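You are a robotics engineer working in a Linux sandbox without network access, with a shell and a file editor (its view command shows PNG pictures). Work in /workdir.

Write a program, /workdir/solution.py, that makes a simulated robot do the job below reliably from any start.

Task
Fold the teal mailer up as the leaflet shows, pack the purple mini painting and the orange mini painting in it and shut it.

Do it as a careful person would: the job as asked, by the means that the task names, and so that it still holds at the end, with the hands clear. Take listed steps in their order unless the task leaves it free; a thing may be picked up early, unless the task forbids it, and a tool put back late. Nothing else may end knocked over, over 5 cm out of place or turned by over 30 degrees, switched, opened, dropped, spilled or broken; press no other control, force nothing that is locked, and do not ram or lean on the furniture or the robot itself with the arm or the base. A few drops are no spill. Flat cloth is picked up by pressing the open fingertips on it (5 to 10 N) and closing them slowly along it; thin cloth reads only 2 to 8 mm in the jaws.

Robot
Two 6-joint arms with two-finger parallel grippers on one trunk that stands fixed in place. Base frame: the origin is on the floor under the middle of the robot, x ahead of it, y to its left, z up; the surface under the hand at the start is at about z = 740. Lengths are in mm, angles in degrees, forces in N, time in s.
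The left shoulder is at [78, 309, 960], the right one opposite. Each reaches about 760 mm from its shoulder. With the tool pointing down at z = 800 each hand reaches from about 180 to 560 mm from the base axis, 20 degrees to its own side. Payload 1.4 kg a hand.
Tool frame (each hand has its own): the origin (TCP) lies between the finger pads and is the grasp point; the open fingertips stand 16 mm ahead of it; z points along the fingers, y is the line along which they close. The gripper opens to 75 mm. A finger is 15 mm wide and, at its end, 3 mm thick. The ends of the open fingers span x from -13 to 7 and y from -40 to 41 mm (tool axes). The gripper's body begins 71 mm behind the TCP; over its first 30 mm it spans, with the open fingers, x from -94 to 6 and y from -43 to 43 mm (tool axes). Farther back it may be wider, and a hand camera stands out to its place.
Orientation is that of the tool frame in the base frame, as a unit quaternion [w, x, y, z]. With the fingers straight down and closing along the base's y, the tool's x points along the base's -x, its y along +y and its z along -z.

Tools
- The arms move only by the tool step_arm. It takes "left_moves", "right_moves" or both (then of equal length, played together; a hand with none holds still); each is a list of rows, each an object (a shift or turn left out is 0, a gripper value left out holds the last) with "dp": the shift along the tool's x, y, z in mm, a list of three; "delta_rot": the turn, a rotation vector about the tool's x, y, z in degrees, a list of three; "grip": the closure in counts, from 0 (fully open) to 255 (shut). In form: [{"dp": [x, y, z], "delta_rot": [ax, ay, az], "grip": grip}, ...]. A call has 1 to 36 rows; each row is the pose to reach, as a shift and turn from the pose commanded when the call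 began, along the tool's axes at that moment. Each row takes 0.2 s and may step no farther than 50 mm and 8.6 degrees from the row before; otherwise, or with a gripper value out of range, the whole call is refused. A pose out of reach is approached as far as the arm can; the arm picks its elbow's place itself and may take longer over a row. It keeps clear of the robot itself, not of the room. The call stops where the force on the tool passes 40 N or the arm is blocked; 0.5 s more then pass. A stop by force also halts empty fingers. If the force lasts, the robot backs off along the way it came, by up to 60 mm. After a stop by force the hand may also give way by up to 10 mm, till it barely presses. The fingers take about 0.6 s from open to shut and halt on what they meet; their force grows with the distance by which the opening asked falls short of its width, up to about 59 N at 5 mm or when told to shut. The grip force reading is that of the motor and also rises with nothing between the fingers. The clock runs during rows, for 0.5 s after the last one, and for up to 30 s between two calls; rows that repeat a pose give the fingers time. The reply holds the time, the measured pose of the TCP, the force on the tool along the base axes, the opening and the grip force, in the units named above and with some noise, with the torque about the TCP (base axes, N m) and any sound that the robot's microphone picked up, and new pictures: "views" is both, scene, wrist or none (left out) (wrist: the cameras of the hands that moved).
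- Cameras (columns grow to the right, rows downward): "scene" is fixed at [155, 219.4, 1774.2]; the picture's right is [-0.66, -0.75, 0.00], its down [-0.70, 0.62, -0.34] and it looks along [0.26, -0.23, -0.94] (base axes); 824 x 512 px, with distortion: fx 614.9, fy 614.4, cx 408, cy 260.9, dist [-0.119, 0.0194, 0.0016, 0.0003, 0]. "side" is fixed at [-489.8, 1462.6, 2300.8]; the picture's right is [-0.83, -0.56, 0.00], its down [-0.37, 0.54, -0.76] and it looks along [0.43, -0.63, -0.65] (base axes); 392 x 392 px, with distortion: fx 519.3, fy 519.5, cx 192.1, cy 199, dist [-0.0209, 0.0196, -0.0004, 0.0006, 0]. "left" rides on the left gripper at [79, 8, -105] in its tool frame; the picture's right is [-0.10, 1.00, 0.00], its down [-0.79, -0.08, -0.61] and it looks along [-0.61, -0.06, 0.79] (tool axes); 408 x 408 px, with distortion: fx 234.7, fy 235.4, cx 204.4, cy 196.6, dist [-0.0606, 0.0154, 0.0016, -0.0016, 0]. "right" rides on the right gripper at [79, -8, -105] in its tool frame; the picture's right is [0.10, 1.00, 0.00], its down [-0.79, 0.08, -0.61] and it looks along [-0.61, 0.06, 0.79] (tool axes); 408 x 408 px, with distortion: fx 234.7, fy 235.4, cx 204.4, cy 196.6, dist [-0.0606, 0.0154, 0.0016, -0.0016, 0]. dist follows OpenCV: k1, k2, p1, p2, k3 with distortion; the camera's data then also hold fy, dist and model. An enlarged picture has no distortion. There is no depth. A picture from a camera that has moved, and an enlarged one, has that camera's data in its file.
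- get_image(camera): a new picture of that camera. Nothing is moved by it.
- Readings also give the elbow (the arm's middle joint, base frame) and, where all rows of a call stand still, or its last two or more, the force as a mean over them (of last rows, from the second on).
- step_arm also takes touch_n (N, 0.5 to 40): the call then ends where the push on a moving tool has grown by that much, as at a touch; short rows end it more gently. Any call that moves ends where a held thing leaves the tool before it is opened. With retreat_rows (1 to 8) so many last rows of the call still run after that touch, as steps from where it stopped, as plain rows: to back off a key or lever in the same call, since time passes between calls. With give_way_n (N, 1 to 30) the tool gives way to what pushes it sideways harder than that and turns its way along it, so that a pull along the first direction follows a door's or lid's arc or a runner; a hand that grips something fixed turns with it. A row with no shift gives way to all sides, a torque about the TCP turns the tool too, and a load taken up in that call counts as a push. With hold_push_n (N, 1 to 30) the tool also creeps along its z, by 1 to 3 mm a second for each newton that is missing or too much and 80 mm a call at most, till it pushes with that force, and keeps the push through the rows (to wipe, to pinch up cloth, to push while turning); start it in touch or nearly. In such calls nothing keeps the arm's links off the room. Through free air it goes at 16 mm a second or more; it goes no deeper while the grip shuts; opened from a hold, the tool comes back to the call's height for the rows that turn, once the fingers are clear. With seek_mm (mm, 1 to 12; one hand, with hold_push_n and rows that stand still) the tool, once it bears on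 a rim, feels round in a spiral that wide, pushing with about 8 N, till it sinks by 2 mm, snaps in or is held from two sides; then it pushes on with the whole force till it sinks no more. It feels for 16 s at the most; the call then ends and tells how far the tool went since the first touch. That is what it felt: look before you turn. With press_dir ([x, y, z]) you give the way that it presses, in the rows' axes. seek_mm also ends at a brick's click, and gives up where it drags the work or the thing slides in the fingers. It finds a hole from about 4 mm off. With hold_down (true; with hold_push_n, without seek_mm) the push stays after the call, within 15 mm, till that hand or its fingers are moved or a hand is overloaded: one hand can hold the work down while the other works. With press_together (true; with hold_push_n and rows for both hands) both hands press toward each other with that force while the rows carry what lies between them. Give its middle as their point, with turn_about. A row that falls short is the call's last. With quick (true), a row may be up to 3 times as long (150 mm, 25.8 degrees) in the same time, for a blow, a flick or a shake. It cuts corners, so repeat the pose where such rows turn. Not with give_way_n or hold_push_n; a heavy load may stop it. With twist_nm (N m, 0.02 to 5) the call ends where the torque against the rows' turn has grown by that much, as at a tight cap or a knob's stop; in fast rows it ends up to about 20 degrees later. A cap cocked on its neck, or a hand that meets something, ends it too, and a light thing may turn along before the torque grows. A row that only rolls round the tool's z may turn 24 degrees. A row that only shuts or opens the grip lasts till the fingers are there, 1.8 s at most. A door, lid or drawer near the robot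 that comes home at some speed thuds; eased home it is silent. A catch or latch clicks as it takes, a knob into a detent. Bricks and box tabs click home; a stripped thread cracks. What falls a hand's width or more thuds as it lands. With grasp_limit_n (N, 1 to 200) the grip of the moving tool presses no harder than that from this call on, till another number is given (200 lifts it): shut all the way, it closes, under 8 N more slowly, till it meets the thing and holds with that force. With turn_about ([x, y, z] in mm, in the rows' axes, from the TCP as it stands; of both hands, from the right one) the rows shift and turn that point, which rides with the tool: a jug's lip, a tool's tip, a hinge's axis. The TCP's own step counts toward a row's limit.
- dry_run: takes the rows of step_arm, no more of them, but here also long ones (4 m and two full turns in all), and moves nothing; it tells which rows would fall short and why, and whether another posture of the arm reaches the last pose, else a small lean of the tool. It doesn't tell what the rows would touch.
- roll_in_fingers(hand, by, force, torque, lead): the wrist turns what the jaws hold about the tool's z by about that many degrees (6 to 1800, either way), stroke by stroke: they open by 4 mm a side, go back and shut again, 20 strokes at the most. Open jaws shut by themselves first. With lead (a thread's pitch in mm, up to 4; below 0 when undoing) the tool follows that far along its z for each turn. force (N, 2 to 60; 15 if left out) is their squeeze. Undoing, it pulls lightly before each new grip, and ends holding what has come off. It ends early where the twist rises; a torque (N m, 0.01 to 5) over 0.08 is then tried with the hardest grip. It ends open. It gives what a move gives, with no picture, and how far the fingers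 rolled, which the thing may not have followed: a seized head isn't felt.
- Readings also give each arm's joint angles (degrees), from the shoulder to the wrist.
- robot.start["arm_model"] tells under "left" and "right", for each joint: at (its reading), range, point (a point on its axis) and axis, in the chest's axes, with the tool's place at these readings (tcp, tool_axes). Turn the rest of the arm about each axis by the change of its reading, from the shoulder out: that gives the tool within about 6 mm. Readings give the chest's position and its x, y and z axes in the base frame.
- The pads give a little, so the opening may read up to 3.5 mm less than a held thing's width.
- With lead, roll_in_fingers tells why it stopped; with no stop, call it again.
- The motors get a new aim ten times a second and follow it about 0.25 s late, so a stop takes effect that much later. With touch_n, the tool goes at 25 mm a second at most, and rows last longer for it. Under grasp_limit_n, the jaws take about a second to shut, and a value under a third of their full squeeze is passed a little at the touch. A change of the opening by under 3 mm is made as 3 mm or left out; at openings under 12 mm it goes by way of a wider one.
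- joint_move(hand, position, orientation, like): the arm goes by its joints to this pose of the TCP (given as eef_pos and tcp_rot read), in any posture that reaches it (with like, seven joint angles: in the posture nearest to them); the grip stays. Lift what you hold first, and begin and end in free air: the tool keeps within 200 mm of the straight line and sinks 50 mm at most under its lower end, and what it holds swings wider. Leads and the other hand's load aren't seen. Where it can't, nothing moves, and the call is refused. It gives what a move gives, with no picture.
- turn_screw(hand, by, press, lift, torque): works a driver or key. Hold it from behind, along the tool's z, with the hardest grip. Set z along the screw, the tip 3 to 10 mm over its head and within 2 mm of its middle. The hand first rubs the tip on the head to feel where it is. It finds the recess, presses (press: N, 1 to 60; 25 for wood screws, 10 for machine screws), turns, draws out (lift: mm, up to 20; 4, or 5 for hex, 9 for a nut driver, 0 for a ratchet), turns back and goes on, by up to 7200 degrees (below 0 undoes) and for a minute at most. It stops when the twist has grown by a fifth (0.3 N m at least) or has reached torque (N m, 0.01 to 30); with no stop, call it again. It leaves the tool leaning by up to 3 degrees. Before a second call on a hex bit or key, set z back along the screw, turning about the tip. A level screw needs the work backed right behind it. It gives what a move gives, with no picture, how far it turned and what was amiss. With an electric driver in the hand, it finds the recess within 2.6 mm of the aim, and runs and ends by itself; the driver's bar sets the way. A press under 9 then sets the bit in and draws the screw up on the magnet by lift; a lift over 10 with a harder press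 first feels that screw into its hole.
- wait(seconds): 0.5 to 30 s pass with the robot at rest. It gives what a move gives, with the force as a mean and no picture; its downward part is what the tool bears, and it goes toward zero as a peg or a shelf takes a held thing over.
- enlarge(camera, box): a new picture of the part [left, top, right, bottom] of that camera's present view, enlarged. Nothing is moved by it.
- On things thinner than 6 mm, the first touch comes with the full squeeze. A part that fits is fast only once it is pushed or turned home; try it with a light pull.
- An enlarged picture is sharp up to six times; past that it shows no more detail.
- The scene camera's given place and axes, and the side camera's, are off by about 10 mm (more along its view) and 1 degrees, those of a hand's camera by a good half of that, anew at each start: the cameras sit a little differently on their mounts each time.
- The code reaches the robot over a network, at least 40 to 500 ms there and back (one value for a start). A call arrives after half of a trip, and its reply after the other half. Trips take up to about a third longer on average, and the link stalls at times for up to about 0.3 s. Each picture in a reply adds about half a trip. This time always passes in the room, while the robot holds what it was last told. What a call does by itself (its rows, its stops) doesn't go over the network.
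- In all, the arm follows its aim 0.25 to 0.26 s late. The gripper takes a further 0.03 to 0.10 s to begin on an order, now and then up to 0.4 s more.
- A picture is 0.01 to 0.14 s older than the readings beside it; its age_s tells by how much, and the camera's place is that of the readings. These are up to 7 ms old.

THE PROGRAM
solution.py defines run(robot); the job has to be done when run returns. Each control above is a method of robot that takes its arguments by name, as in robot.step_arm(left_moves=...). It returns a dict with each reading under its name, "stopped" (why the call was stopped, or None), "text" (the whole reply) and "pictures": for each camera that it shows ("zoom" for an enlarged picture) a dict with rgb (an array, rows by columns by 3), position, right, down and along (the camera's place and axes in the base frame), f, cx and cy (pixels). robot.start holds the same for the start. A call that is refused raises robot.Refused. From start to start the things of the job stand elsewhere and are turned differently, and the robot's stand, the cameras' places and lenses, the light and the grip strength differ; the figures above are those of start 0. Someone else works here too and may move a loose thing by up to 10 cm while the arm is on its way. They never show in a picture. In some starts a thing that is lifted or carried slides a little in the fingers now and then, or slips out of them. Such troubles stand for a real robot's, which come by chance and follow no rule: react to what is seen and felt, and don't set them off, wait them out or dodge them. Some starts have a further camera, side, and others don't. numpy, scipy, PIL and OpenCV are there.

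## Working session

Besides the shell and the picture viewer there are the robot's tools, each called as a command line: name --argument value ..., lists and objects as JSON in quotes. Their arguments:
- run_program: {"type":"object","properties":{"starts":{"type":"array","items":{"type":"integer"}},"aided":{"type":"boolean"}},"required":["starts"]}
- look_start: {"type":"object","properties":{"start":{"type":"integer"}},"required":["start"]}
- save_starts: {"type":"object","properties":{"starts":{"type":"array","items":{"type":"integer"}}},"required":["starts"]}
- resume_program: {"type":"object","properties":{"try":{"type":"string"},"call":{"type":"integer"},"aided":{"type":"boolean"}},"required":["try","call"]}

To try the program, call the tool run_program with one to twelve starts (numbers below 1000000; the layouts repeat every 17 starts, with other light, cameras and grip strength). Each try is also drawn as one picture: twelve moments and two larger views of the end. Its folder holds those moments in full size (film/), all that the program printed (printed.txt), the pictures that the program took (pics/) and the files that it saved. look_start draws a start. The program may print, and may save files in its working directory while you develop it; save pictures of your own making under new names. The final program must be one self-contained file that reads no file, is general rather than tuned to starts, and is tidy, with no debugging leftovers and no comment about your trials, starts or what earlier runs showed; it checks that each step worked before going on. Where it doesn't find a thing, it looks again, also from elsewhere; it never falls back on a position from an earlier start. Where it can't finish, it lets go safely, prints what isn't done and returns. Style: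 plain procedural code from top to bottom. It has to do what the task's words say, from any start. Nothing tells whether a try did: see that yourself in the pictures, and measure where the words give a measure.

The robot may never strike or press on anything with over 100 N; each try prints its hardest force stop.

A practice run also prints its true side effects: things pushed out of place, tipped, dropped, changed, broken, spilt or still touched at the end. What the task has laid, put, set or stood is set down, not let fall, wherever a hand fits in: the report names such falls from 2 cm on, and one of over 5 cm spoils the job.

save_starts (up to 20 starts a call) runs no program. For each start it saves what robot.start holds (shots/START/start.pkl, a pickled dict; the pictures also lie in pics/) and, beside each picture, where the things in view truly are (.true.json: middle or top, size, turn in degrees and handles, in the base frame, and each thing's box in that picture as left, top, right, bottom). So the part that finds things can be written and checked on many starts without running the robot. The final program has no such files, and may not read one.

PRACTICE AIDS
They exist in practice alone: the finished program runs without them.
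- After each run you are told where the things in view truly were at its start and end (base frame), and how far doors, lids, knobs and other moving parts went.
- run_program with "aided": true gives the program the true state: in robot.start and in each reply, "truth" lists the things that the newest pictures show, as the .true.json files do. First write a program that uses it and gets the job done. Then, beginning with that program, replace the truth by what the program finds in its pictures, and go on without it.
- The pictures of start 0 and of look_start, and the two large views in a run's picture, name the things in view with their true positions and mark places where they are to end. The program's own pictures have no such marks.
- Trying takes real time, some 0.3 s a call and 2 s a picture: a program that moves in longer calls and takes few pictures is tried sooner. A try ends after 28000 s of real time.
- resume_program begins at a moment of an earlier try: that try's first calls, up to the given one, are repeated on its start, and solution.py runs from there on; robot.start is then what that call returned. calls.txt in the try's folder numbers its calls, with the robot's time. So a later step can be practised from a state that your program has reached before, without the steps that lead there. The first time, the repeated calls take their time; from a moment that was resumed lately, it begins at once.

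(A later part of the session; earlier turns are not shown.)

```bash
cd /workdir/runs; F='s/ LBE=[-0-9]*//; s/ LFE=[-0-9]*//; s/ box / /'; echo "## 26"; sed -n '/ck s8/,$p' 088_start26/log.txt | sed "$F" | cut -c1-400 | head -36
```

```text
## 26
== ck s8 513 t1070
===== folding the left ears in real 1060 cpu 50 
  see [366.8  20.5 -90.2] {'front': 65, 'back': 60}
  T1079 seen [367.0, 15.0, 742.0] -91.0 0 BW=60 FW=65 RBE=84 RFE=91
   t1107 r [ 89.6  45.1 116.8] e[ 0.5  0.  -1.7] o0.0/43.9
  T1107 held [362.0, 13.0, 744.0] -91.0 3 BW=92 FW=92 RBE=84 RFE=91
  see [361.9  22.2 -90.7] {'front': 82, 'back': 80}
  T1126 seen [362.0, 16.0, 741.0] -91.0 0 BW=80 FW=81 RBE=84 RFE=91
   t1150 l [-79.7  65.4 149.8] e[-0.9 -1.7 -5.1] o2.5/29.9
  T1150 tipped [355.0, 19.0, 753.0] -91.0 7 BW=84 FW=81 LOW=6 RBE=84 RFE=91
[46:F0.9 e0,0,2][58:F1.2 e1,0,1][70:F1.7 e2,2,-0][81:F2.5 e4,2,-2][93:F2.5 e0,1,-0][105:F2.6 e1,-1,-3][117:F2.9 e2,0,-2][128:F2.3 e3,-3,-9][140:F2.4 e5,0,-8][152:F2.7 e4,1,-3]   t1171 r [ 62.3 -14.1  88.3] e[ 4.2  0.9 -3.4] o57.8/0.0
  T1171 passed [354.0, 18.0, 741.0] -92.0 0 BW=84 FW=80 LOW=6 RBE=106 RFE=100 RIW=11 ROW=92 RWTp=37
[164:F1.6 e3,1,-0][176:F2.2 e3,2,1][188:F2.8 e1,2,3][200:F2.8 e-4,3,3][212:F2.7 e-0,2,1][223:F2.4 e3,2,-1][235:F2.1 e3,-1,-3][247:F1.7 e5,-1,-4][259:F1.6 e2,-2,-1]   t1185 r [ 68.9 -12.2  23. ] e[ 1.6 -2.1 -1.1] o25.5/0.9
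  T1185 rolled [354.0, 18.0, 741.0] -92.0 0 BW=87 FW=82 LOW=6 L=7 RBE=89 RFE=89 RIW=88 ROW=89 RWTp=80
   t1192 r [ 87.7 -10.6  21.2] e[ 2.7 -2.6  0.2] o9.0/28.2
  T1192 squeezed [353.0, 14.0, 742.0] -91.0 0 BW=87 FW=83 LOW=6 L=6 RBE=90 RFE=90 RIW=108 ROW=90 RWTp=72
   t1207 r [ 80.2 -21.3  70.3] e[-6.5  1.2  3.3] o0.0/44.0
  T1207 pressed [352.0, 15.0, 741.0] -92.0 0 BW=88 FW=82 LOW=6 L=5 RBE=86 RFE=100 RIW=68 ROW=54 RWTp=49
  T1217 rest [351.0, 17.0, 741.0] -90.0 0 BW=80 FW=81 LOW=6 RBE=84 RFE=91 RIW=63 ROW=50 RWTp=46
  see [352.2  24.7 -89.1] {'front': 82, 'back': 81}
  T1226 seen [351.0, 17.0, 741.0] -90.0 0 BW=80 FW=81 LOW=6 RBE=84 RFE=91 RIW=63 ROW=50 RWTp=46
  see [367.   16.5 -90.1] {'front': 83, 'back': 78}
  T1245 seen [366.0, 13.0, 741.0] -91.0 0 BW=78 FW=81 RBE=84 RFE=91 RIW=62 ROW=50 RWTp=46
   t1272 l [-80.   64.8 151.9] e[-1.2 -2.3 -3. ] o2.4/29.9
  T1272 tipped [361.0, 17.0, 752.0] -91.0 7 BW=85 FW=81 LOW=7 RBE=84 RFE=91 RIW=62 ROW=50 RWTp=46
[46:F0.4 e-3,1,4][58:F0.0 e-2,1,3][70:F0.0 e-1,0,-0][81:F0.0 e-2,-1,0][93:F0.0 e-2,-0,1][105:F0.1 e0,-1,0][117:F0.2 e-1,-1,2][128:F0.9 e-1,3,6][140:F0.3 e3,-2,-8][152:F0.4 e4,-2,-5]   t1293 r [ 62.  -17.1  86.3] e[ 3.9 -2.1 -5.3] o58.0/0.3
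  T1293 passed [361.0, 16.0, 742.0] -91.0 0 BW=84 FW=81 LOW=7 RBE=86 RFE=91 RIW=54 ROW=72 RWTp=46
[164:F0.3 e3,1,-6][176:F0.1 e3,0,-3][188:F0.1 e2,-0,-1][200:F0.4 e-1,-0,2][212:F1.2 e-6,-1,5][212:F1.8 e-6,-0,5][212:F2.4 e-5,1,5][223:F3.8 e-8,0,11]  >> stopped in row 1 (right hand): the held thing left the tool; the commanded pose is now the measured one
[223:F5.0 e-8,1,10]  >> stopped in row 2 (right hand): the force on the tool passed its limit at 40 N (the readings are from after the stop); the commanded pose is now the measured one
trying again, as a move was cut short: stopped in row 2 (right hand): the force on the tool passed its limit at 40 N (the readings are from after the stop); the commanded pose is now the measured one
  see [363.   22.9 -87.9] {'front': 83, 'back': 80}
  T1333 seen [363.0, 19.0, 741.0] -88.0 0 BW=80 FW=81 RBE=84 RFE=86 RIW=64 ROW=51 RWTp=27
   t1358 l [-80.1  65.4 151.3] e[-1.3 -1.7 -3.7] o2.4/29.8
  T1358 tipped [357.0, 22.0, 753.0] -88.0 7 BW=84 FW=81 LOW=7 RBE=84 RFE=86 RIW=64 ROW=51 RWTp=27
[46:F0.5 e-2,2,5][58:F0.3 e-1,-3,3][70:F0.6 e1,-1,-0][81:F0.8 e1,-1,-1][93:F0.8 e1,0,-1][105:F0.9 e1,1,-1][117:F1.0 e1,1,-1][128:F2.0 e2,-0,2][140:F1.8 e4,-2,-8][152:F2.0 e4,-1,-4]   t1380 r [ 61.8 -16.2  87.5] e[ 3.7 -1.2 -4.2] o58.0/0.0
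  T1380 passed [357.0, 21.0, 741.0] -88.0 0 BW=84 FW=80 LOW=7 RBE=87 RFE=86 RIW=63 ROW=75 RWTp=27
```

```bash
cd /workdir/dev; ls; wc -l src/*; cat src/60_fold*
```

```text
b.sh
cal.py
cal11.pkl
cal2.py
cal3.py
cal8.pkl
chk.py
clr.py
d1.py
d2.py
d3.py
d4.py
d5.py
d6.py
dp.py
e1.py
e10.py
e2.py
e3.py
e4.py
e5.py
e6.py
e7.py
e8.py
e9.py
fake.py
fk.py
fk2.py
fr.py
fs.py
fs2.py
g1.py
g2.py
g3.py
g4.py
hand.py
hook.py
kin.py
lib0.py
log0.pkl
lv.py
mk.py
mont.py
o1.py
o10.py
o2.py
o3.py
o4.py
o5.py
o5b.py
o6.py
o7.py
o8.py
o9.py
opt.py
plot.py
pnp.pkl
pnp.py
rect.py
res.py
src
src_bak_1157
stiff.py
stiff2.py
sub.py
sv.py
t1.py
t2.py
t3.py
t4.py
t5.py
t6.py
t_loop.py
tabs.pkl
tb.py
top.py
wd.py
x0.py
x1.py
x2.py
x3.py
   74 src/10_head.py
  379 src/20_arm.py
   95 src/30_model.py
  380 src/40_vision.py
  201 src/50_handle.py
  474 src/60_fold.py
  128 src/70_lid.py
  202 src/90_main.py
 1933 total
# ---------------------------------------------------------------- folding
#
# Every move below is written for the right hand on the mailer's right side;
# for the left hand it is mirrored.

def sided(hand, x, y, z):
    """A direction of the mailer's frame, mirrored for the left hand."""
    return along(-SIDE[hand] * x, y, z)


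def pose(hand, point, bearing, lean, roll, width=SHUT, push=(0, 0, 0), tip=TIP):
    """A waypoint whose wrist leans toward a bearing (0 is outward, 90 toward the lid).

    At roll 0 the hand's camera is on the upper side, at -90 on the side of lesser bearings.
    """
    toward = sided(hand, cos(bearing), sin(bearing), 0)
    axes = tool_axes(leaning(toward, lean), np.cross(UP, toward)) @ rot(-SIDE[hand] * roll * UP)
    return way(at(0, 0, 0) + sided(hand, *point), axes, width, sided(hand, *push), tip)


def wait(seconds):
    call("wait", seconds=seconds)


def carried(waypoint, place):
    """The waypoint as it would be if the mailer stood at another place."""
    turn = rot((place[2] - S["place"][2]) * UP)
    return dict(waypoint, point=vec(*place[:2], TABLE) + turn @ (waypoint["point"] - at(0, 0, 0)), axes=turn @ waypoint["axes"])


def go_home(hand, width):
    """Go where the hand's camera sees the whole mailer from the side."""
    place = vec(*S["place"][:2], np.clip(S["place"][2], -90, -60))
    lookouts = [pose(hand, (185, y, 165), -15, 15, 155, width) for y in range(-int(np.clip(place[0] - 295, 45, 70)), -150, -15)]
    travel(hand, first_fit(hand, [carried(lookout, place) for lookout in lookouts]))


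def look(hand, *loose):
    """Measure the mailer's place and the named folds afresh; the front wall is seen between the open fingers."""
    park(OTHER[hand])
    go_home(hand, OPEN if "front" in loose else SHUT)
    locate(hand, loose)
    SEEN(loose)


def pinch_up(hand, crease, edge, outward, angle, sense, hold=6):
    """Start a fold on a flat panel; returns about the angle at which it is left standing.

    One fingertip presses beside the crease while the other closes on the panel's edge;
    the hand then rolls about the crease. sense is 1 if the tool's y is to point outward.
    """
    width = np.linalg.norm(vec(*edge) - vec(*crease)) + 1.5
    line = unit(sided(hand, *(vec(*edge) - vec(*crease)), 0))
    hinge = np.cross(sided(hand, *outward, 0), UP)
    sense *= -SIDE[hand]
    slip = np.zeros(3)

    def grip(turn, jaws, press, share=0.0, height=0.0, out=0.0):
        """The outer fingertip bears a share of the press."""
        tilt = np.interp(turn, (10, 34), (0, 8))
        axes = rot(hinge * turn) @ tool_axes(-UP, sense * line) @ rot([0, -tilt, 0])
        offset = vec(0, sense * share * width, 0)
        point = at(0, 0, 3 + height) + sided(hand, *edge, 0) + (out - width) * line + slip + axes @ offset
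        return way(point, axes, jaws, -press * UP, vec(5, -sense * width / 2, 16) + offset)

    travel(hand, grip(-5, width, 0, 1, 55, 6))
    locate(hand)
    move({hand: [grip(-5, width, 0, 1, 9, 6)]})
    settle(hand)
    against = grip(-5, width, 2, 1, 2, -2)
    move({hand: [grip(-5, width, 0, 1, 3, 6), grip(-5, width, 2, 1, 2, 6), against]}, step=2.5)
    catch_up({hand: against["point"]}, (1, 1, 0))
    slip += (true_tip(hand) - grip(-5, width, 2, 1)["point"]) * (1, 1, 0)
    move({hand: [grip(-2, width, 3, .6), grip(-2, width, 20, .4)]}, step=3, turn=1)
    move({hand: [grip(-2, width - 12, 20, .4)]}, grasp_limit_n=8)
    move({hand: [grip(-.5, width - 12, 20)]}, turn=.2)
    rep(hand)
    turns = [turn for turn in range(2, angle + 1, 2) if margin(hand, grip(turn, width, 20)) > 0]
    move({hand: [grip(turn, width - 12, 20) for turn in turns]}, turn=2, grasp_limit_n=11)
    caught = opening(hand) > width - 11
    wait(hold if caught else .5)
    DBG('pinch', hand)
    move({hand: [grip(turn, width - 12, 20) for turn in turns[len(turns) // 2:][::-1]]})
    last = turns[len(turns) // 2]
    move({hand: [grip(last, width + 6, 10), grip(last, width + 6, 0, height=3)]}, grasp_limit_n=200)
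    move({hand: [backed(here(hand), 45)]}, step=10)
    return .4 * turns[-1] if caught else 0


def first_fit(hand, options):
    """The first waypoint that the arm reaches with ease, else the one that it reaches best."""
    def ease(waypoint):
        return min(margin(hand, waypoint), margin(hand, raised(waypoint, 30)), 5)

    return max(options, key=ease)


def hold_down(hand, waypoint):
    """Pin the card to the table with the shut fingers."""
    travel(hand, raised(waypoint, 45))
    move({hand: [raised(waypoint, 8)]})
    settle(hand)
    move({hand: [raised(waypoint, 0), waypoint]}, step=3)


def let_up(hand, height=45):
    move({hand: [here(hand, push=-UP), here(hand, 8 * UP)]}, step=4)
    move({hand: [here(hand, (height - 8) * UP)]})


def behind(name, folds, x, y, force):
    """Point just behind a folded panel, given on the flat blank, and a push on the panel there."""
    axes, shift = panel_frames(np.zeros(3), folds)[name]
    return axes @ vec(x, y, HALF - 5) + shift - TABLE * UP, force * axes[:, 2]


def hold_side(hand, ys):
    """Pin a side wall that still lies flat."""
    hold_down(hand, first_fit(hand, [pose(hand, (146, y, 3), 0, 30, -90, push=(0, 0, -19)) for y in ys]))


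def spatula(hand, point, bearing, lean, roll, push=(0, 0, 0), width=OPEN):
    """A waypoint for the tip of the lower finger of an open hand."""
    waypoint = pose(hand, point, bearing, lean, roll, width, push)
    return dict(waypoint, tip=vec(2, -np.sign(waypoint["axes"][2, 1]) * (width / 2 + 1.5), 16))


def back_lifter(angle, force=0.0, x=73):
    point, push = behind("back", {"back": angle}, x, np.interp(angle, (20, 60), (98, 104)), force)
    point[2] = max(point[2], 5)
    bearing, lean, roll = (np.interp(angle, (25, 50, 98), values) for values in ((-10, -10, 0), (66, 72, 72), (-90, -105, -145)))
    return spatula("right", point, bearing, lean, roll, push - (.15 * force, 0, 0))


def lift_back_ear():
    S["folds"]["right back ear"] = pinch_up("right", (85, 82), (137.6, 82), (1, 0), 40, -1)


def softness(hand):
    """Matrix of how many mm the tool's tip gives way for each N."""
    arm = S[hand]
    torques = lever_arms(hand, arm_joints(hand, *arm["pose"])[0], arm["tip"])
    return 1000 * np.radians(torques.T @ (torques * (1 / STIFFNESS + FLEX)[:, None]))


def sweep(hand, pusher, angles, most=8, slack=5):
    """Push a panel round its crease, as hard as it takes for the fingertip to keep to its arc.

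    The fingertip may stick to the card within slack of its place before it is dragged along.
    """
    force, drag = 1.0, np.zeros(3)
    for angle in angles:
        for _ in range(3):
            waypoint = pusher(angle, 0)
            normal = unit(pusher(angle, 1)["push"] - waypoint["push"])
            drag -= normal * (normal @ drag)
            drag *= min(1 - slack / 15, (1 + .6 * force) / (np.linalg.norm(drag) + 1e-6))
            move({hand: [dict(waypoint, push=waypoint["push"] + force * normal + drag)]}, step=6)
            lag = waypoint["point"] - true_tip(hand)
            behind_by = lag @ normal
            aside = lag - behind_by * normal
            lag -= aside * min(1, slack / (np.linalg.norm(aside) + 1e-6))
            more = .7 * np.linalg.solve(softness(hand) + np.eye(3), lag)
            force, drag = np.clip(force + more @ normal, 0, most), drag + more
            DBG2(angle, force, hand)
            if behind_by < 5 or force == most:
                break
        if behind_by > 25:
            raise Trouble("a panel would not give way")


def on_panel(name, folds, x, y, slant, width, push=(0, 0, 0), hand="right"):
    """A waypoint that has a panel between the jaws at a point of the flat blank, the wrist toward a bearing."""
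    axes, shift = panel_frames(S["place"], folds)[name]
    back = axes @ vec(-SIDE[hand] * cos(slant), sin(slant), 0)
    return way(axes @ vec(-SIDE[hand] * x, y, HALF) + shift, tool_axes(-back, -SIDE[hand] * axes[:, 2]), width, push)


def start_back_wall():
    """Take the back wall by its ear and bend it off the table."""
    def grip(angle, width, x=100, ear=32, down=0):
        return on_panel("right back ear", {"back": angle, "right back ear": ear}, x, 92, 10, width, -down * UP)

    entry = spatula("right", (150, 90, 5), 5, 60, -90, width=40)
    travel("right", raised(entry, 70))
    move({"right": [entry]})
    settle("right")
    move({"right": [spatula("right", (103, 91, 6), 10, 60, -90, width=40)]}, step=6)
    move({"right": [grip(0, width) for width in (30, 20, 10, 3)]}, step=3)
    move({"right": [grip(0, SHUT)]}, dwell=3, grasp_limit_n=GRIP)
    DBG('grip', 'right')
    move({"right": [grip(angle, SHUT, down=min(3, angle / 8)) for angle in range(5, 56, 5)]}, turn=3)
    wait(6)
    DBG('held', 'right')
    move({"right": [grip(angle, SHUT, down=(angle - 25) / 10) for angle in range(50, 24, -5)]})
    move({"right": [grip(25, 24)]}, dwell=2, grasp_limit_n=200)
    move({"right": [grip(25, 24, x=170)]})
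    S["folds"].update({"back": 24, "right back ear": 14})
    DBG('rest')


def stand_back_wall():
    """Lift the back wall by a finger slid under it."""
    hold_down("left", pose("left", (22, -10, 3), -35, 20, 150, push=(0, 0, -19)))
    first = max(5, S["folds"]["back"] - 12)
    travel("right", raised(back_lifter(first, x=160), 70))
    move({"right": [back_lifter(first, x=160)]})
    settle("right")
    move({"right": [back_lifter(first)]}, step=6)
    DBG('in', 'right')
    sweep("right", back_lifter, np.linspace(first + 14, 100, 10))
    wait(6)
    DBG('held', 'right', 'left')
    move({"right": [back_lifter(angle) for angle in range(90, 44, -5)]}, step=8)
    move({"right": [here("right", along(90, 0, 10))]})
    let_up("left")
    S["folds"]["back"] = 55
    DBG('rest')


def back_pusher(angle, force=0.0, out=0):
    """Pushes high up, on the lid and its wing, where little force does it."""
    x, radius, bearing, lean = (np.interp(angle, (50, 75, 100, 125, 145), values) for values in (
        (104, 102, 88, 66, 58), (98, 112, 118, 114, 106), (0, 6, 15, 20, 20), (70, 68, 60, 45, 35)))
    point, push = behind("back", {"back": angle}, x + out, 56.5 + radius, force)
    return pose("right", point, bearing, lean, -90, push=push)


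def front_pusher(angle, force=0.0, out=0):
    """Comes in aslant and clear of the table, into which the finger would dig if it were driven straight ahead."""
    radius, lean = (np.interp(angle, (8, 36, 85, 143), values) for values in ((50, 52, 49, 47), (56, 57, 56, 48)))
    point, push = behind("front", {"front": angle}, 52, -56.5 - radius, force)
    return spatula("right", (point[0] - out, point[1] - out, max(point[2], 7)), -45, lean, 108, push)


def start_front_wall():
    S["folds"]["front"] = pinch_up("right", (72, -56.5), (72, -119.3), (0, -1), 50, 1, hold=10)


def crease_front_wall():
    """Bend the front wall far over by a finger slid under its edge, well clear of the ear: bent, that would block it."""
    hold_down("left", pose("left", (0, 32, 3), 0, 42, -165, push=(0, -2, -15)))
    first = max(0, S["folds"]["front"] - 14)
    entry = front_pusher(first, out=21)
    travel("right", raised(entry, 60))
    move({"right": [entry]}, step=12)
    settle("right")
    move({"right": [front_pusher(first)]}, step=4)
    catch_up({"right": front_pusher(first)["point"]}, (1, 1, 0), 12)
    DBG('in', 'right')
    sweep("right", front_pusher, np.linspace(first + 14, 146, 15))
    wait(8)
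    DBG('held', 'right', 'left')
    move({"right": [front_pusher(angle) for angle in range(140, 69, -5)]}, step=8)
    move({"right": [here("right", along(25, -5, 50))]})
    let_up("left")
    S["folds"]["front"] = 82
    DBG('rest')


def crease_back_wall():
    """Bend the back wall far over, so that it springs back to upright."""
    hold_side("left", range(-40, 41, 20))
    first = max(30, int(S["folds"]["back"]) - 10)
    travel("right", raised(back_pusher(first, out=50), 40))
    move({"right": [back_pusher(first, out=50), back_pusher(first)]}, step=10)
    DBG('in', 'right')
    sweep("right", back_pusher, np.linspace(first + 15, 144, 11), most=2)
    wait(8)
    DBG('held', 'right', 'left')
    move({"right": [back_pusher(angle) for angle in range(140, 74, -5)]}, step=12)
    move({"right": [here("right", along(70, 0, 20))]})
    let_up("left")
    S["folds"]["back"] = 84
    DBG('rest')


def ear_pusher(hand, end):
    name = "right %s ear" % end
    slants = {"back": ((15, 12, 0, -15, -30, -45), (58,) * 6, (-76,) * 6),
              "front": ((-62, -50, -30, -18, -12, 0), (30, 36, 44, 46, 46, 46), (-82, -70, -60, -60, -58, -42))}[end]

    def pusher(angle, force=0.0):
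        folds = {end: S["folds"][end] + 6 * cos(angle), name: angle}
        point, push = behind(name, folds, np.interp(angle, (0, 45), (128, 125)), 84 if end == "back" else -84, force)
        return pose(hand, point, *(np.interp(angle, (0, 45, 75, 100, 125, 155), values) for values in slants), push=push)

    return pusher


def fold_ear(hand, end):
    """Bend an ear far into the box, so that it springs back to the side's line."""
    name, pusher = "%s %s ear" % (hand, end), ear_pusher(hand, end)
    first = S["folds"].get(name, 0) - 14
    travel(hand, backed(pusher(first), 20))
    move({hand: [pusher(first)]}, step=10)
    sweep(hand, pusher, np.linspace(first + 24, 158, 9), most=2.5)
    wait(4)
    move({hand: [pusher(angle) for angle in range(150, 69, -10)]}, step=12)
    move({hand: [backed(here(hand), 40)]})
    S["folds"].update({name: 90, end: min(S["folds"][end], 66)})
    DBG('rest')


def side_folds(outer, over, hand="right"):
    """Folds of a side whose inner wall is turned by an angle against its outer wall."""
    top = np.interp(over, (20, 60, 180), (0, 22, 90))
    return {hand + " outer": outer, hand + " top": top, hand + " inner": over - top}


def straddling(hand, lean, tilt):
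    """Orientation that closes across a side wall, the wrist leaning outward and tilted toward the front."""
    wrist = sided(hand, sin(lean) * cos(tilt), -sin(tilt), cos(lean) * cos(tilt))
    return tool_axes(-wrist, SIDE[hand] * sided(hand, cos(lean), 0, -sin(lean)))


def side_roller(hand):
    """The upper fingertip lifts a side and turns it over; the lower one then backs the outer wall."""
    def pusher(angle, force=0.0):
        outer, over = (np.interp(angle, (0, 20, 42, 68, 94, 120, 146, 166, 271), values) for values in (
            (0, 0, 12, 30, 50, 70, 88, 91, 91), (0, 20, 30, 38, 44, 50, 58, 75, 180)))
        x, y = np.interp(angle, (120, 166, 271), (198, 191, 202)), np.interp(angle, (42, 120, 200, 260), (0, -15, -15, -10))
        upper, push = behind("right inner", side_folds(outer, over), x, y, force)
        upper[2] = max(upper[2], 2)
        lean = np.interp(angle, (20, 94, 146, 166, 190, 213, 236, 259), (53, 58, 54, 45, 31, 20, 10, 0))
        axes = straddling(hand, lean, np.interp(angle, (42, 146, 180), (8, 30, 33)))
        width = min(np.interp(angle, (68, 120), (SHUT, 58)), (96 - upper[0]) / cos(lean) - 3 if angle > 146 else OPEN)
        tip = vec(2, -SIDE[hand] * (width / 2 + 1.5), 16)
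        return way(at(0, 0, 0) + sided(hand, *upper), axes, width, sided(hand, *push), tip)

    return pusher


def clamp(hand, waypoint, distance, squeeze=GRIP):
    """Close the jaws on a standing panel, coming from a distance along the fingers."""
    travel(hand, backed(waypoint, distance))
    move({hand: [waypoint]}, step=12)
    move({hand: [dict(waypoint, width=SHUT)]}, dwell=4, grasp_limit_n=squeeze)
    if opening(hand) < .8:
        raise Trouble("the %s hand missed the card" % hand)


def bear_down(hand, press):
    """Press the mailer on the table by the panel that the hand holds."""
    move({hand: [here(hand, push=-press * UP)]})


def let_go(hand, distance=50, rise=0):
    open_up(hand, 32)
    move({hand: [raised(backed(here(hand), distance), rise)]})


def front_grip(hands, places):
    """A hand that can follow the standing front wall to all the places, and its grip beside the notch."""
    def ease(option):
        hand, grasp = option
        parked = hand_balls(OTHER[hand], parking(OTHER[hand]), OPEN)
        waypoints = [raised(carried(grasp, place), z) for place in places for z in (0, 40)]
        return min(min(margin(hand, w), 8 + arm_gap(hand_balls(hand, w, 40), parked) / 2) for w in waypoints)

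    axes, shift = panel_frames(S["place"], {"front": np.clip(fold("front"), 76, 87)})["front"]
    return max(((hand, way(axes @ vec(-28 * sense, -98, HALF) + shift, tool_axes(axes[:, 1], sense * axes[:, 2]), 40))
                for hand in hands for sense in (1, -1)), key=ease)


def shift_mailer(goal, hands=SIDE, leeway=8):
    """Slide the mailer to a place by its front wall, or by the back wall's ear while the front wall is down."""
    for _ in range(5):
        x, y, turn = S["place"] - goal
        if -8 < x < leeway and abs(y) < 22 and abs(wrap(turn)) < 5:
            return
        places = np.linspace(S["place"], vec(*goal[:2], S["place"][2] + wrap(goal[2] - S["place"][2])), 6)
        if fold("front") > 64 or fold("back") > 64 or fold("right back ear") > 45:
            hand, grasp = front_grip(hands, places)
        else:
            slant = np.interp(fold("back"), (36, 64), (1, 17))
            hand, grasp = "right", on_panel("right back ear", {"back": fold("back"), "right back ear": 32}, 114, 92, slant, 46)
        park(OTHER[hand])
        clamp(hand, grasp, 50)
        path = [dict(carried(grasp, place), width=SHUT, push=-UP) for place in places]
        move({hand: path}, step=8)
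        catch_up({hand: path[-1]["point"]}, (1, 1, 0), 15)
        let_go(hand)
        S["place"] = places[-1]
        look(hand, *([] if locked("right") else ["front", "back"]))
    raise Trouble("the mailer could not be slid into place")


def locked(hand):
    return hand + " outer" in S["folds"]


def right_walls():
    """Set the end walls upright again, after folding their ears has leant them outward."""
    _, grasp = front_grip(["left"], [S["place"]])
    park("right")
    clamp("left", grasp, 45)
    turn, hinge = rot(along(-1, 0, 0) * (90 - np.clip(fold("front"), 76, 87))), at(0, -56.5, HALF)
    move({"left": [way(hinge + turn @ (grasp["point"] - hinge), turn @ grasp["axes"], SHUT, -8 * UP)]})
    S["folds"]["front"] = 88
    travel("right", back_pusher(50, out=50))
    move({"right": [back_pusher(50), back_pusher(75, .4), back_pusher(98, .8)]}, step=9, dwell=3)
    DBG('held', 'right')
    move({"right": [back_pusher(76), back_pusher(76, out=60)]}, step=12)
    let_go("left")
    S["folds"].update(front=81, back=81)


def lid_holder(hand, back, width, press=0.0, tipped=0.0):
    """A waypoint that holds the lid by an upper corner, the box tipped toward this hand."""
    turn, edge = rot(np.cross(UP, sided(hand, 1, 0, 0)) * tipped), at(0, 0, 0) + sided(hand, 88, 0, 0)
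    folds = {"back": min(back, 90), "lid": max(back - 90, 0)}
    level = on_panel("lid", folds, 60, 208, 20, width, -press * UP, hand)
    return dict(level, point=edge + turn @ (level["point"] - edge), axes=turn @ level["axes"])


def hold_lid(hand):
    """Hold the box by its lid, leaning back so far that a side can pass the lid's wing."""
    clamp(hand, lid_holder(hand, fold("back"), 50), 85, 30)
    move({hand: [lid_holder(hand, 86, SHUT, 3)]}, step=5)
    S["folds"]["back"] = 86


def seat_tabs(hand, clicks):
    """Squeeze the inner wall upright, rocking its tabs over the base, then press them home till both have clicked."""
    def squeeze(x, lean, width):
        return way(at(0, 0, 0) + sided(hand, x, -8, 21), straddling(hand, lean, 33), width)

    move({hand: [squeeze(79, 0, 20), squeeze(81, 4, 12)]}, turn=2, grasp_limit_n=25)
    for lean, force in ((8, 25), (13, 32), (17, 40)):
        move({hand: [squeeze(83, lean, SHUT)]}, turn=2, dwell=3, grasp_limit_n=force)
        move({hand: [squeeze(85, -3, SHUT)]}, turn=2, dwell=1)
        rep(hand)
        if opening(hand) < 11:
            break
    truth('squeezed')
    wall = true_tip(hand)
    top = way(wall + sided(hand, -1, -12, TABLE + 67 - wall[2]), straddling(hand, 0, 26), SHUT)
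    open_up(hand, 24)
    move({hand: [dict(raised(top, 14), width=24)]}, step=10)
    move({hand: [raised(top, 6)]}, dwell=2)
    settle(hand)
    move({hand: [top, dict(top, push=-7 * UP)]}, step=3, dwell=1)
    if S["clicks"] < clicks + 2:
        move({hand: [dict(top, push=-16 * UP)]}, dwell=2)
    DBG('pressed', hand)
    let_up(hand)


def roll_side(hand):
    """Raise a side, roll its inner wall over the ears and lock its tabs in the base."""
    holder, roller, clicks = OTHER[hand], side_roller(hand), S["clicks"]

    def low(x, z):
        return dict(roller(0), point=at(0, 0, 0) + sided(hand, x, 0, z))

    travel(hand, low(240, 40))
    hold_lid(holder)
    move({hand: [low(238, 6)], holder: [lid_holder(holder, 86, SHUT, 0, 7)]}, step=8, turn=2)
    settle(hand)
    DBG('tipped', holder)
    move({hand: [low(203, 5)]}, step=6)
    move({hand: [roller(34, .5)], holder: [lid_holder(holder, 86, SHUT, 1)]}, step=5, turn=2)
    move({holder: [lid_holder(holder, 86, SHUT, 6)]})
    sweep(hand, roller, np.linspace(46, 152, 10), most=6, slack=0)
    DBG('passed', hand)
    move({holder: [lid_holder(holder, 90 if locked(holder) else 94, SHUT, 6)]}, step=5)
    sweep(hand, roller, np.linspace(164, 259, 9), most=5, slack=0)
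    DBG('rolled', hand)
    seat_tabs(hand, clicks)
    if S["clicks"] > clicks:
        S["folds"].update(side_folds(90, 180, hand), front=88, back=90)
    let_go(holder, 85)
    DBG('rest')
```

```bash
cd /workdir/dev; cat src/90_main*; cat hook.py; cat mk.py
```

```text
# ---------------------------------------------------------------- the job

def begin(robot):
    S.update({"robot": robot, "reply": robot.start, "clicks": 0, "folds": {}, "scene error": np.zeros(6)})
    for hand in SIDE:
        S[hand] = dict(zero=np.zeros(6), mount=np.zeros(6), tip=TIP)
        take_over(hand)


def survey():
    """Find the blank, calibrate the arms and cameras on it, and measure the table."""
    for _ in range(3):
        find_blank()
        cameras = calibrate()
        if cameras:
            break
    else:
        raise Trouble("the arms could not be calibrated")
    left, right, scene = overviews()
    fitted, _, agree, _ = fit_camera(scene, S["place"])
    if agree > 60:
        S["scene error"] = np.r_[rotvec(scene["axes"].T @ fitted["axes"]), (fitted["position"] - scene["position"]) @ scene["axes"]]
    measure_table(cameras + [left, right, shifted(scene, S["scene error"])])


def work_place():
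    """Where the folding begins: front wall to the robot, and the lid clear of the far things."""
    table = S["table"]
    x = np.clip(max(min(350, table["far"] - 295), table["near"] + 80), 292, 375)
    return vec(x, max(-335, table["right"] + 80) + 355, -90)


def attempt(step, *arguments):
    """Do a step; if it goes wrong, free the hands and begin it again."""
    for _ in range(3):
        try:
            return step(*arguments)
        except Trouble as trouble:
            print("trying again, as", trouble)
            free_hands()
    return step(*arguments)


def folding_place():
    return vec(366, 20, -90)


def lay_out():
    slide_blank(work_place())


def raise_back_wall():
    for _ in range(8):
        look("right", "back", "right back ear")
        if fold("back") > 36:
            return
        if fold("back") > 12:
            stand_back_wall()
        elif fold("right back ear") > 11:
            start_back_wall()
        else:
            lift_back_ear()
    raise Trouble("the back wall would not come up")


def raise_front_wall():
    for _ in range(7):
        look("right", "front", "back", "right back ear")
        if fold("front") > 73:
            return
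        shift_mailer(vec(max(407, S["table"]["near"] + 120), work_place()[1], -65), leeway=30)
        if fold("front") > 14:
            crease_front_wall()
        else:
            start_front_wall()
    raise Trouble("the front wall would not come up")


def finish_back_wall():
    for _ in range(4):
        look("right", "back", "right back ear")
        if fold("back") > 72:
            return
        shift_mailer(folding_place())
        crease_back_wall()
    raise Trouble("the back wall would not stay up")


def turn_ears_in(hand):
    ears = {end: "%s %s ear" % (hand, end) for end in ("back", "front")}
    for _ in range(4):
        look(hand, "front", "back", *ears.values())
        ends = [end for end, name in ears.items() if fold(name) < 68]
        if not ends:
            return
        shift_mailer(folding_place())
        hold_side(OTHER[hand], (0, -20))
        for end in ends:
            fold_ear(hand, end)
        let_up(OTHER[hand])
    raise Trouble("the %s ears would not stay in" % hand)


def lock_side(hand):
    for _ in range(4):
        look(hand, *([] if locked(OTHER[hand]) or locked(hand) else ["front", "back"]))
        if locked(hand):
            beside = [(-SIDE[hand] * x, y, 10) for x in (115, 130, 145) for y in (-30, 0, 30)]
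            if not shows_card(photo(hand), beside):
                return
            for name in side_folds(0, 0, hand):
                del S["folds"][name]
        shift_mailer(folding_place())
        if not locked(OTHER[hand]) and min(fold("front"), fold("back")) < 77:
            right_walls()
            look(hand, "front", "back")
        roll_side(hand)
    raise Trouble("the %s side would not lock" % hand)


def pack_painting(colour, layer):
    for _ in range(3):
        look("right")
        shift_mailer(packing_place(), ["right"])
        if pack(colour, layer):
            return
    raise Trouble("the %s painting did not get into the box" % colour)


def turn_wings_in():
    """Crease the right wing and the flap while the left hand holds the lid, then the left wing likewise."""
    for _ in range(6):
        look("right", "lid", "flap", "right wing", "left wing")
        if min(fold("right wing"), fold("left wing")) > 77 and fold("flap") > 50:
            return
        shift_mailer(folding_place(), ["right"])
        if fold("right wing") > 77 and fold("flap") > 50:
            park("left")
            clamp("right", pose("right", (30, -57, 44), 0, 46, -180, 32), 45, 40)
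            bear_down("right", 14)
            crease("left", "left wing", wing_pusher("left"), 163, 92, 5.5)
            let_go("right", 10, 45)
            continue
        clamp("left", on_panel("lid", S["folds"], 62, 190, 20, 44, hand="left"), 85, 40)
        bear_down("left", 12)
        if fold("right wing") <= 77:
            crease("right", "right wing", wing_pusher("right"), 162, 92, 5.5)
        if fold("flap") <= 50:
            crease("right", "flap", flap_pusher, 112, 63, 6)
        let_go("left", 85)
    raise Trouble("the lid's wings and flap would not stay in")


def close_lid():
    for _ in range(4):
        look("right", "lid")
        if fold("lid") > 72:
            if shows_card(photo("right"), [(x, -70, 30) for x in range(-40, 41, 10)]):
                raise Trouble("the flap is outside the front wall")
            if press_lid("right"):
                return
        else:
            locate("right", ["flap"])
            if fold("lid") < 15:
                shift_mailer(folding_place(), ["right"], leeway=25)
            shut_lid("left")
    raise Trouble("the lid would not shut")


STEPS = [
    ("finding the mailer", survey),
    ("laying the purple painting aside", set_aside, "purple"),
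    ("laying the orange painting aside", set_aside, "orange"),
    ("laying the blank out", lay_out),
    ("lifting the back wall", raise_back_wall),
    ("folding the front wall up", raise_front_wall),
    ("folding the back wall up", finish_back_wall),
    ("folding the right ears in", turn_ears_in, "right"),
    ("folding the left ears in", turn_ears_in, "left"),
    ("locking the right side", lock_side, "right"),
    ("locking the left side", lock_side, "left"),
    ("packing the purple painting", pack_painting, "purple", 0),
    ("packing the orange painting", pack_painting, "orange", 1),
    ("folding the wings and the flap in", turn_wings_in),
    ("shutting the lid", close_lid),
]


def run(robot):
    dev_start(robot)
    for index, (_, step, *arguments) in enumerate(STEPS):
        if SKIP(index): continue
        try:
            attempt(step, *arguments)
        except (Trouble, robot.Refused) as trouble:
            print("stopped, as", trouble)
            print("not done:", "; ".join(entry[0] for entry in STEPS[index:]))
            free_hands()
            return
        DONE(index)
    park("left", "right")
    print("the mailer is folded, packed and shut")

# ======== DEV HOOK
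import pickle as _pk, os as _os, threading as _th, time as _time
np.set_printoptions(precision=1, suppress=True, linewidth=200)
TRUTH = {}
def _note(r):
    for t in (r.get('truth') or []): TRUTH[t['name'].replace('teal mailer ', '')] = dict(t, seen=r.get('clock'))
class Spy:
    def __init__(s, r): s.r = r; s.start = r.start; s.Refused = r.Refused; s.n = 0; _note(r.start)
    def __getattr__(s, k):
        def f(**a):
            r = getattr(s.r, k)(**a); s.n += 1; _note(r)
            for l in r['text'].split('\n'):
                if k in ('step_arm','wait') and not l.startswith(('left_', 'right_', 'chest', 'clock', 'truth')) and 'joints allow' not in l and 'stops so far' not in l and l.strip(): print('  >>', l[:160])
            for h in SIDE:
                F = np.linalg.norm(r.get(h + '_contact_force', 0))
                if F > 30 and k == 'step_arm' and abs(F - s.__dict__.get(h, 0)) > 2: print('  FORCE', h, round(F), np.array(r[h + '_contact_force']), 't%.0f' % r['clock']); s.__dict__[h] = F
            return r
        return f
def loc(p): return rot([0, 0, -S['place'][2]]) @ (p - at(0, 0, 0))
def truth(tag=''):
    ab = lambda n: ''.join(w[0] for w in n.split()).upper() + ('p' if n.endswith('top') else '')
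    m = TRUTH.get('teal mailer')
    if m: print(f"  T{S['reply']['clock']:.0f} {tag} box", m['centre'], m['yaw'], m.get('tilt'), ' '.join(f"{ab(n)}={t['now']:.0f}" for n, t in sorted(TRUTH.items()) if abs(t.get('now', 0)) > 3.4))
def peek(tag='', w=100, p=None):
    c = shifted(S['cam0'], S['scene error']); u, v = project(c, at(0, 20, 40) if p is None else p); H, W = S['cam0']['rgb'].shape[:2]; wx = w * W / H
    S['robot'].enlarge(camera='scene', box=[int(max(0, u - wx)), int(max(0, v - w)), int(min(W, u + wx)), int(min(H, v + w))]); truth(tag)
def rep(*hs):
    print(f"   t{S['reply']['clock']:.0f}", *[f"{h[0]} {loc(true_tip(h))} e{loc(true_tip(h)) - loc(here(h)['point'])} o{opening(h):.1f}/{S['reply'][h+'_grip_force']:.1f}" for h in hs])
_CK = {}
def ck(name):
    _CK[name] = (S['robot'].n + S.get('n0', 0), _pk.dumps({k: ({a: b for a, b in v.items() if a not in ('pictures', 'arm_model', 'truth')} if k == 'reply' else v) for k, v in S.items() if k != 'robot'}))
    _pk.dump(_CK, open('ck.pkl', 'wb')); print('== ck', name, _CK[name][0], 't%.0f' % S['reply']['clock'])
def _bark(): print('WATCHDOG', flush=True); _os._exit(1)
_t = _th.Timer(WD_SECONDS, _bark); _t.daemon = True; _t.start()
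def dev_start(robot):
    robot = Spy(robot)
    if RESUME:
        n, blob = RESUME; S.update(_pk.loads(blob)); S['robot'] = robot; S['n0'] = n
    else:
        begin(robot); c = camera_of(robot.start['pictures']['scene']); c['rgb'] = np.zeros(c['rgb'].shape[:2] + (0,)); S['cam0'] = c
    return robot
def DBG(tag, *hs):
    if hs: rep(*hs)
    peek(tag)
def tipzoom(h, tip, w=34, tag=''):
    s = SIDE[h]; d = vec(*tip) - vec(79, 8 * s, -105)
    rt = vec(-.1 * s, 1, 0); dn = vec(-.79, -.08 * s, -.61); al = vec(-.61, -.06 * s, .79)
    u = 204 + 235 * d @ rt / (d @ al); v = 197 + 235 * d @ dn / (d @ al)
    S['robot'].enlarge(camera=h, box=[int(max(0,u - w)), int(max(0,v - w)), int(min(408,u + w)), int(min(408,v + w))]); rep(h)
    if tag: truth(tag)
def dry(h, p, R):
    p0, R0 = S[h]['command']
    return S['robot'].dry_run(**{h + '_moves': [dict(dp=(R0.T @ (p - p0)).tolist(), delta_rot=rotvec(R0.T @ R).tolist())]})['text']
_ZN=[0]
def ZOOM(h, w=100, tip=None):
    s = SIDE[h]; d = vec(2,0,16) - vec(79, 8 * s, -105)
    rt = vec(-.1 * s, 1, 0); dn = vec(-.79, -.08 * s, -.61); al = vec(-.61, -.06 * s, .79)
    u = 204 + 235 * d @ rt / (d @ al); v = 197 + 235 * d @ dn / (d @ al)
    r = S['robot'].enlarge(camera=h, box=[int(max(0,u - w)), int(max(0,v - w)), int(min(408,u + w)), int(min(408,v + w))])
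    pic = r['pictures']['zoom']; c = camera_of(pic); tcp, axes = read_pose(h)
    c.update(joints=read_joints(h), in_tool=(axes.T @ (c["position"] - tcp), axes.T @ c["axes"])); c = mounted(c, h, S[h]['zero'], S[h]['mount'])
    im = np.ascontiguousarray(pic['rgb'][..., ::-1]); L = lambda P, col: cv2.polylines(im, [np.int32(np.clip(project(c, P), -2000, 2000) * 8)], True, col, 1, cv2.LINE_AA, 3)
    for n, (R, t) in panel_frames(S['place'], S['folds']).items():
        k = vec(*PANELS[n][3]); L(np.c_[k, np.full(len(k), 3)] @ R.T + t, (0, 0, 255))
    p, R = true_pose(h); o = opening(h) / 2
    for g in (-1, 1): L(vec((7, g * o, 16), (7, g * (o + 3), 16), (-3, g * (o + 3), 16), (-3, g * o, 16)) @ R.T + p, (0, 255, 255))
    _ZN[0] += 1; cv2.imwrite('z%02d.png' % _ZN[0], im); rep(h)
def DBG2(angle, force, h):
    e = loc(true_tip(h)) - loc(here(h)['point']); print(f"[{angle:.0f}:F{force:.1f} e{e[0]:.0f},{e[1]:.0f},{e[2]:.0f}]", end='')

import sys as _sys, builtins as _b
_LOG = open('log.txt', 'w')
def print(*a, **k):
    _b.print(*a, **k, file=_LOG, flush=True)
    if VERBOSE or (a and isinstance(a[0], str) and a[0].startswith(('stopped', 'trying', 'the mailer', 'while'))): _b.print(*a, **k, flush=True)
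def SEEN(loose):
    print('  see', S['place'], {n: round(S['folds'][n]) for n in loose}); truth('seen')
def SKIP(i): return i <= S.get('done', -1) or i > LAST
def DONE(i):
    S['done'] = i; ck('s%d' % i); print('=====', STEPS[i][0], 'real %.0f' % (_time.time() - _T0), 'cpu %.0f' % _time.process_time(), S.get('table') if i == 0 else '')
_T0 = _time.time(); VERBOSE = False; LAST = 99

_locate = locate; _photo = photo; _DUMP = []
def photo(name):
    c = _photo(name); S['lastcam'] = None; _LAST[name] = c; return c
_LAST = {}
def locate(hand, loose=()):
    before = S['place'].copy(), dict(S['folds'])
    try: _locate(hand, loose)
    finally:
        c = _LAST[hand]; _DUMP.append(dict(cam=dict(c, rgb=c['rgb'].astype(np.uint8)), before=before, after=(S['place'].copy(), dict(S['folds'])), loose=loose, t=S['reply']['clock'], hand=hand,
            truth={n: t.get('now', t.get('centre')) for n, t in TRUTH.items()}))
        _pk.dump(_DUMP[-1], open('loc%03d.pkl' % len(_DUMP), 'wb'))
"""mk.py exp.py [run:checkpoint]"""
import sys,glob,pickle,os
os.chdir('/workdir/dev')
src=''.join(open(f).read() for f in sorted(glob.glob('src/*.py')))
if len(sys.argv)>1:
    res='None'
    if len(sys.argv)>2:
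        n,name=sys.argv[2].split(':');d=glob.glob('/workdir/runs/%s*'%n.zfill(3))[0];c=pickle.load(open(d+'/ck.pkl','rb'))[name];res=repr(c);print('resume',os.path.basename(d),'call',c[0])
    src+='\nRESUME='+res+'\n'+open('hook.py').read().replace('WD_SECONDS',os.environ.get('WD','2400'))+open(sys.argv[1]).read()
compile(src,'solution.py','exec');open('../solution.py','w').write(src)
```

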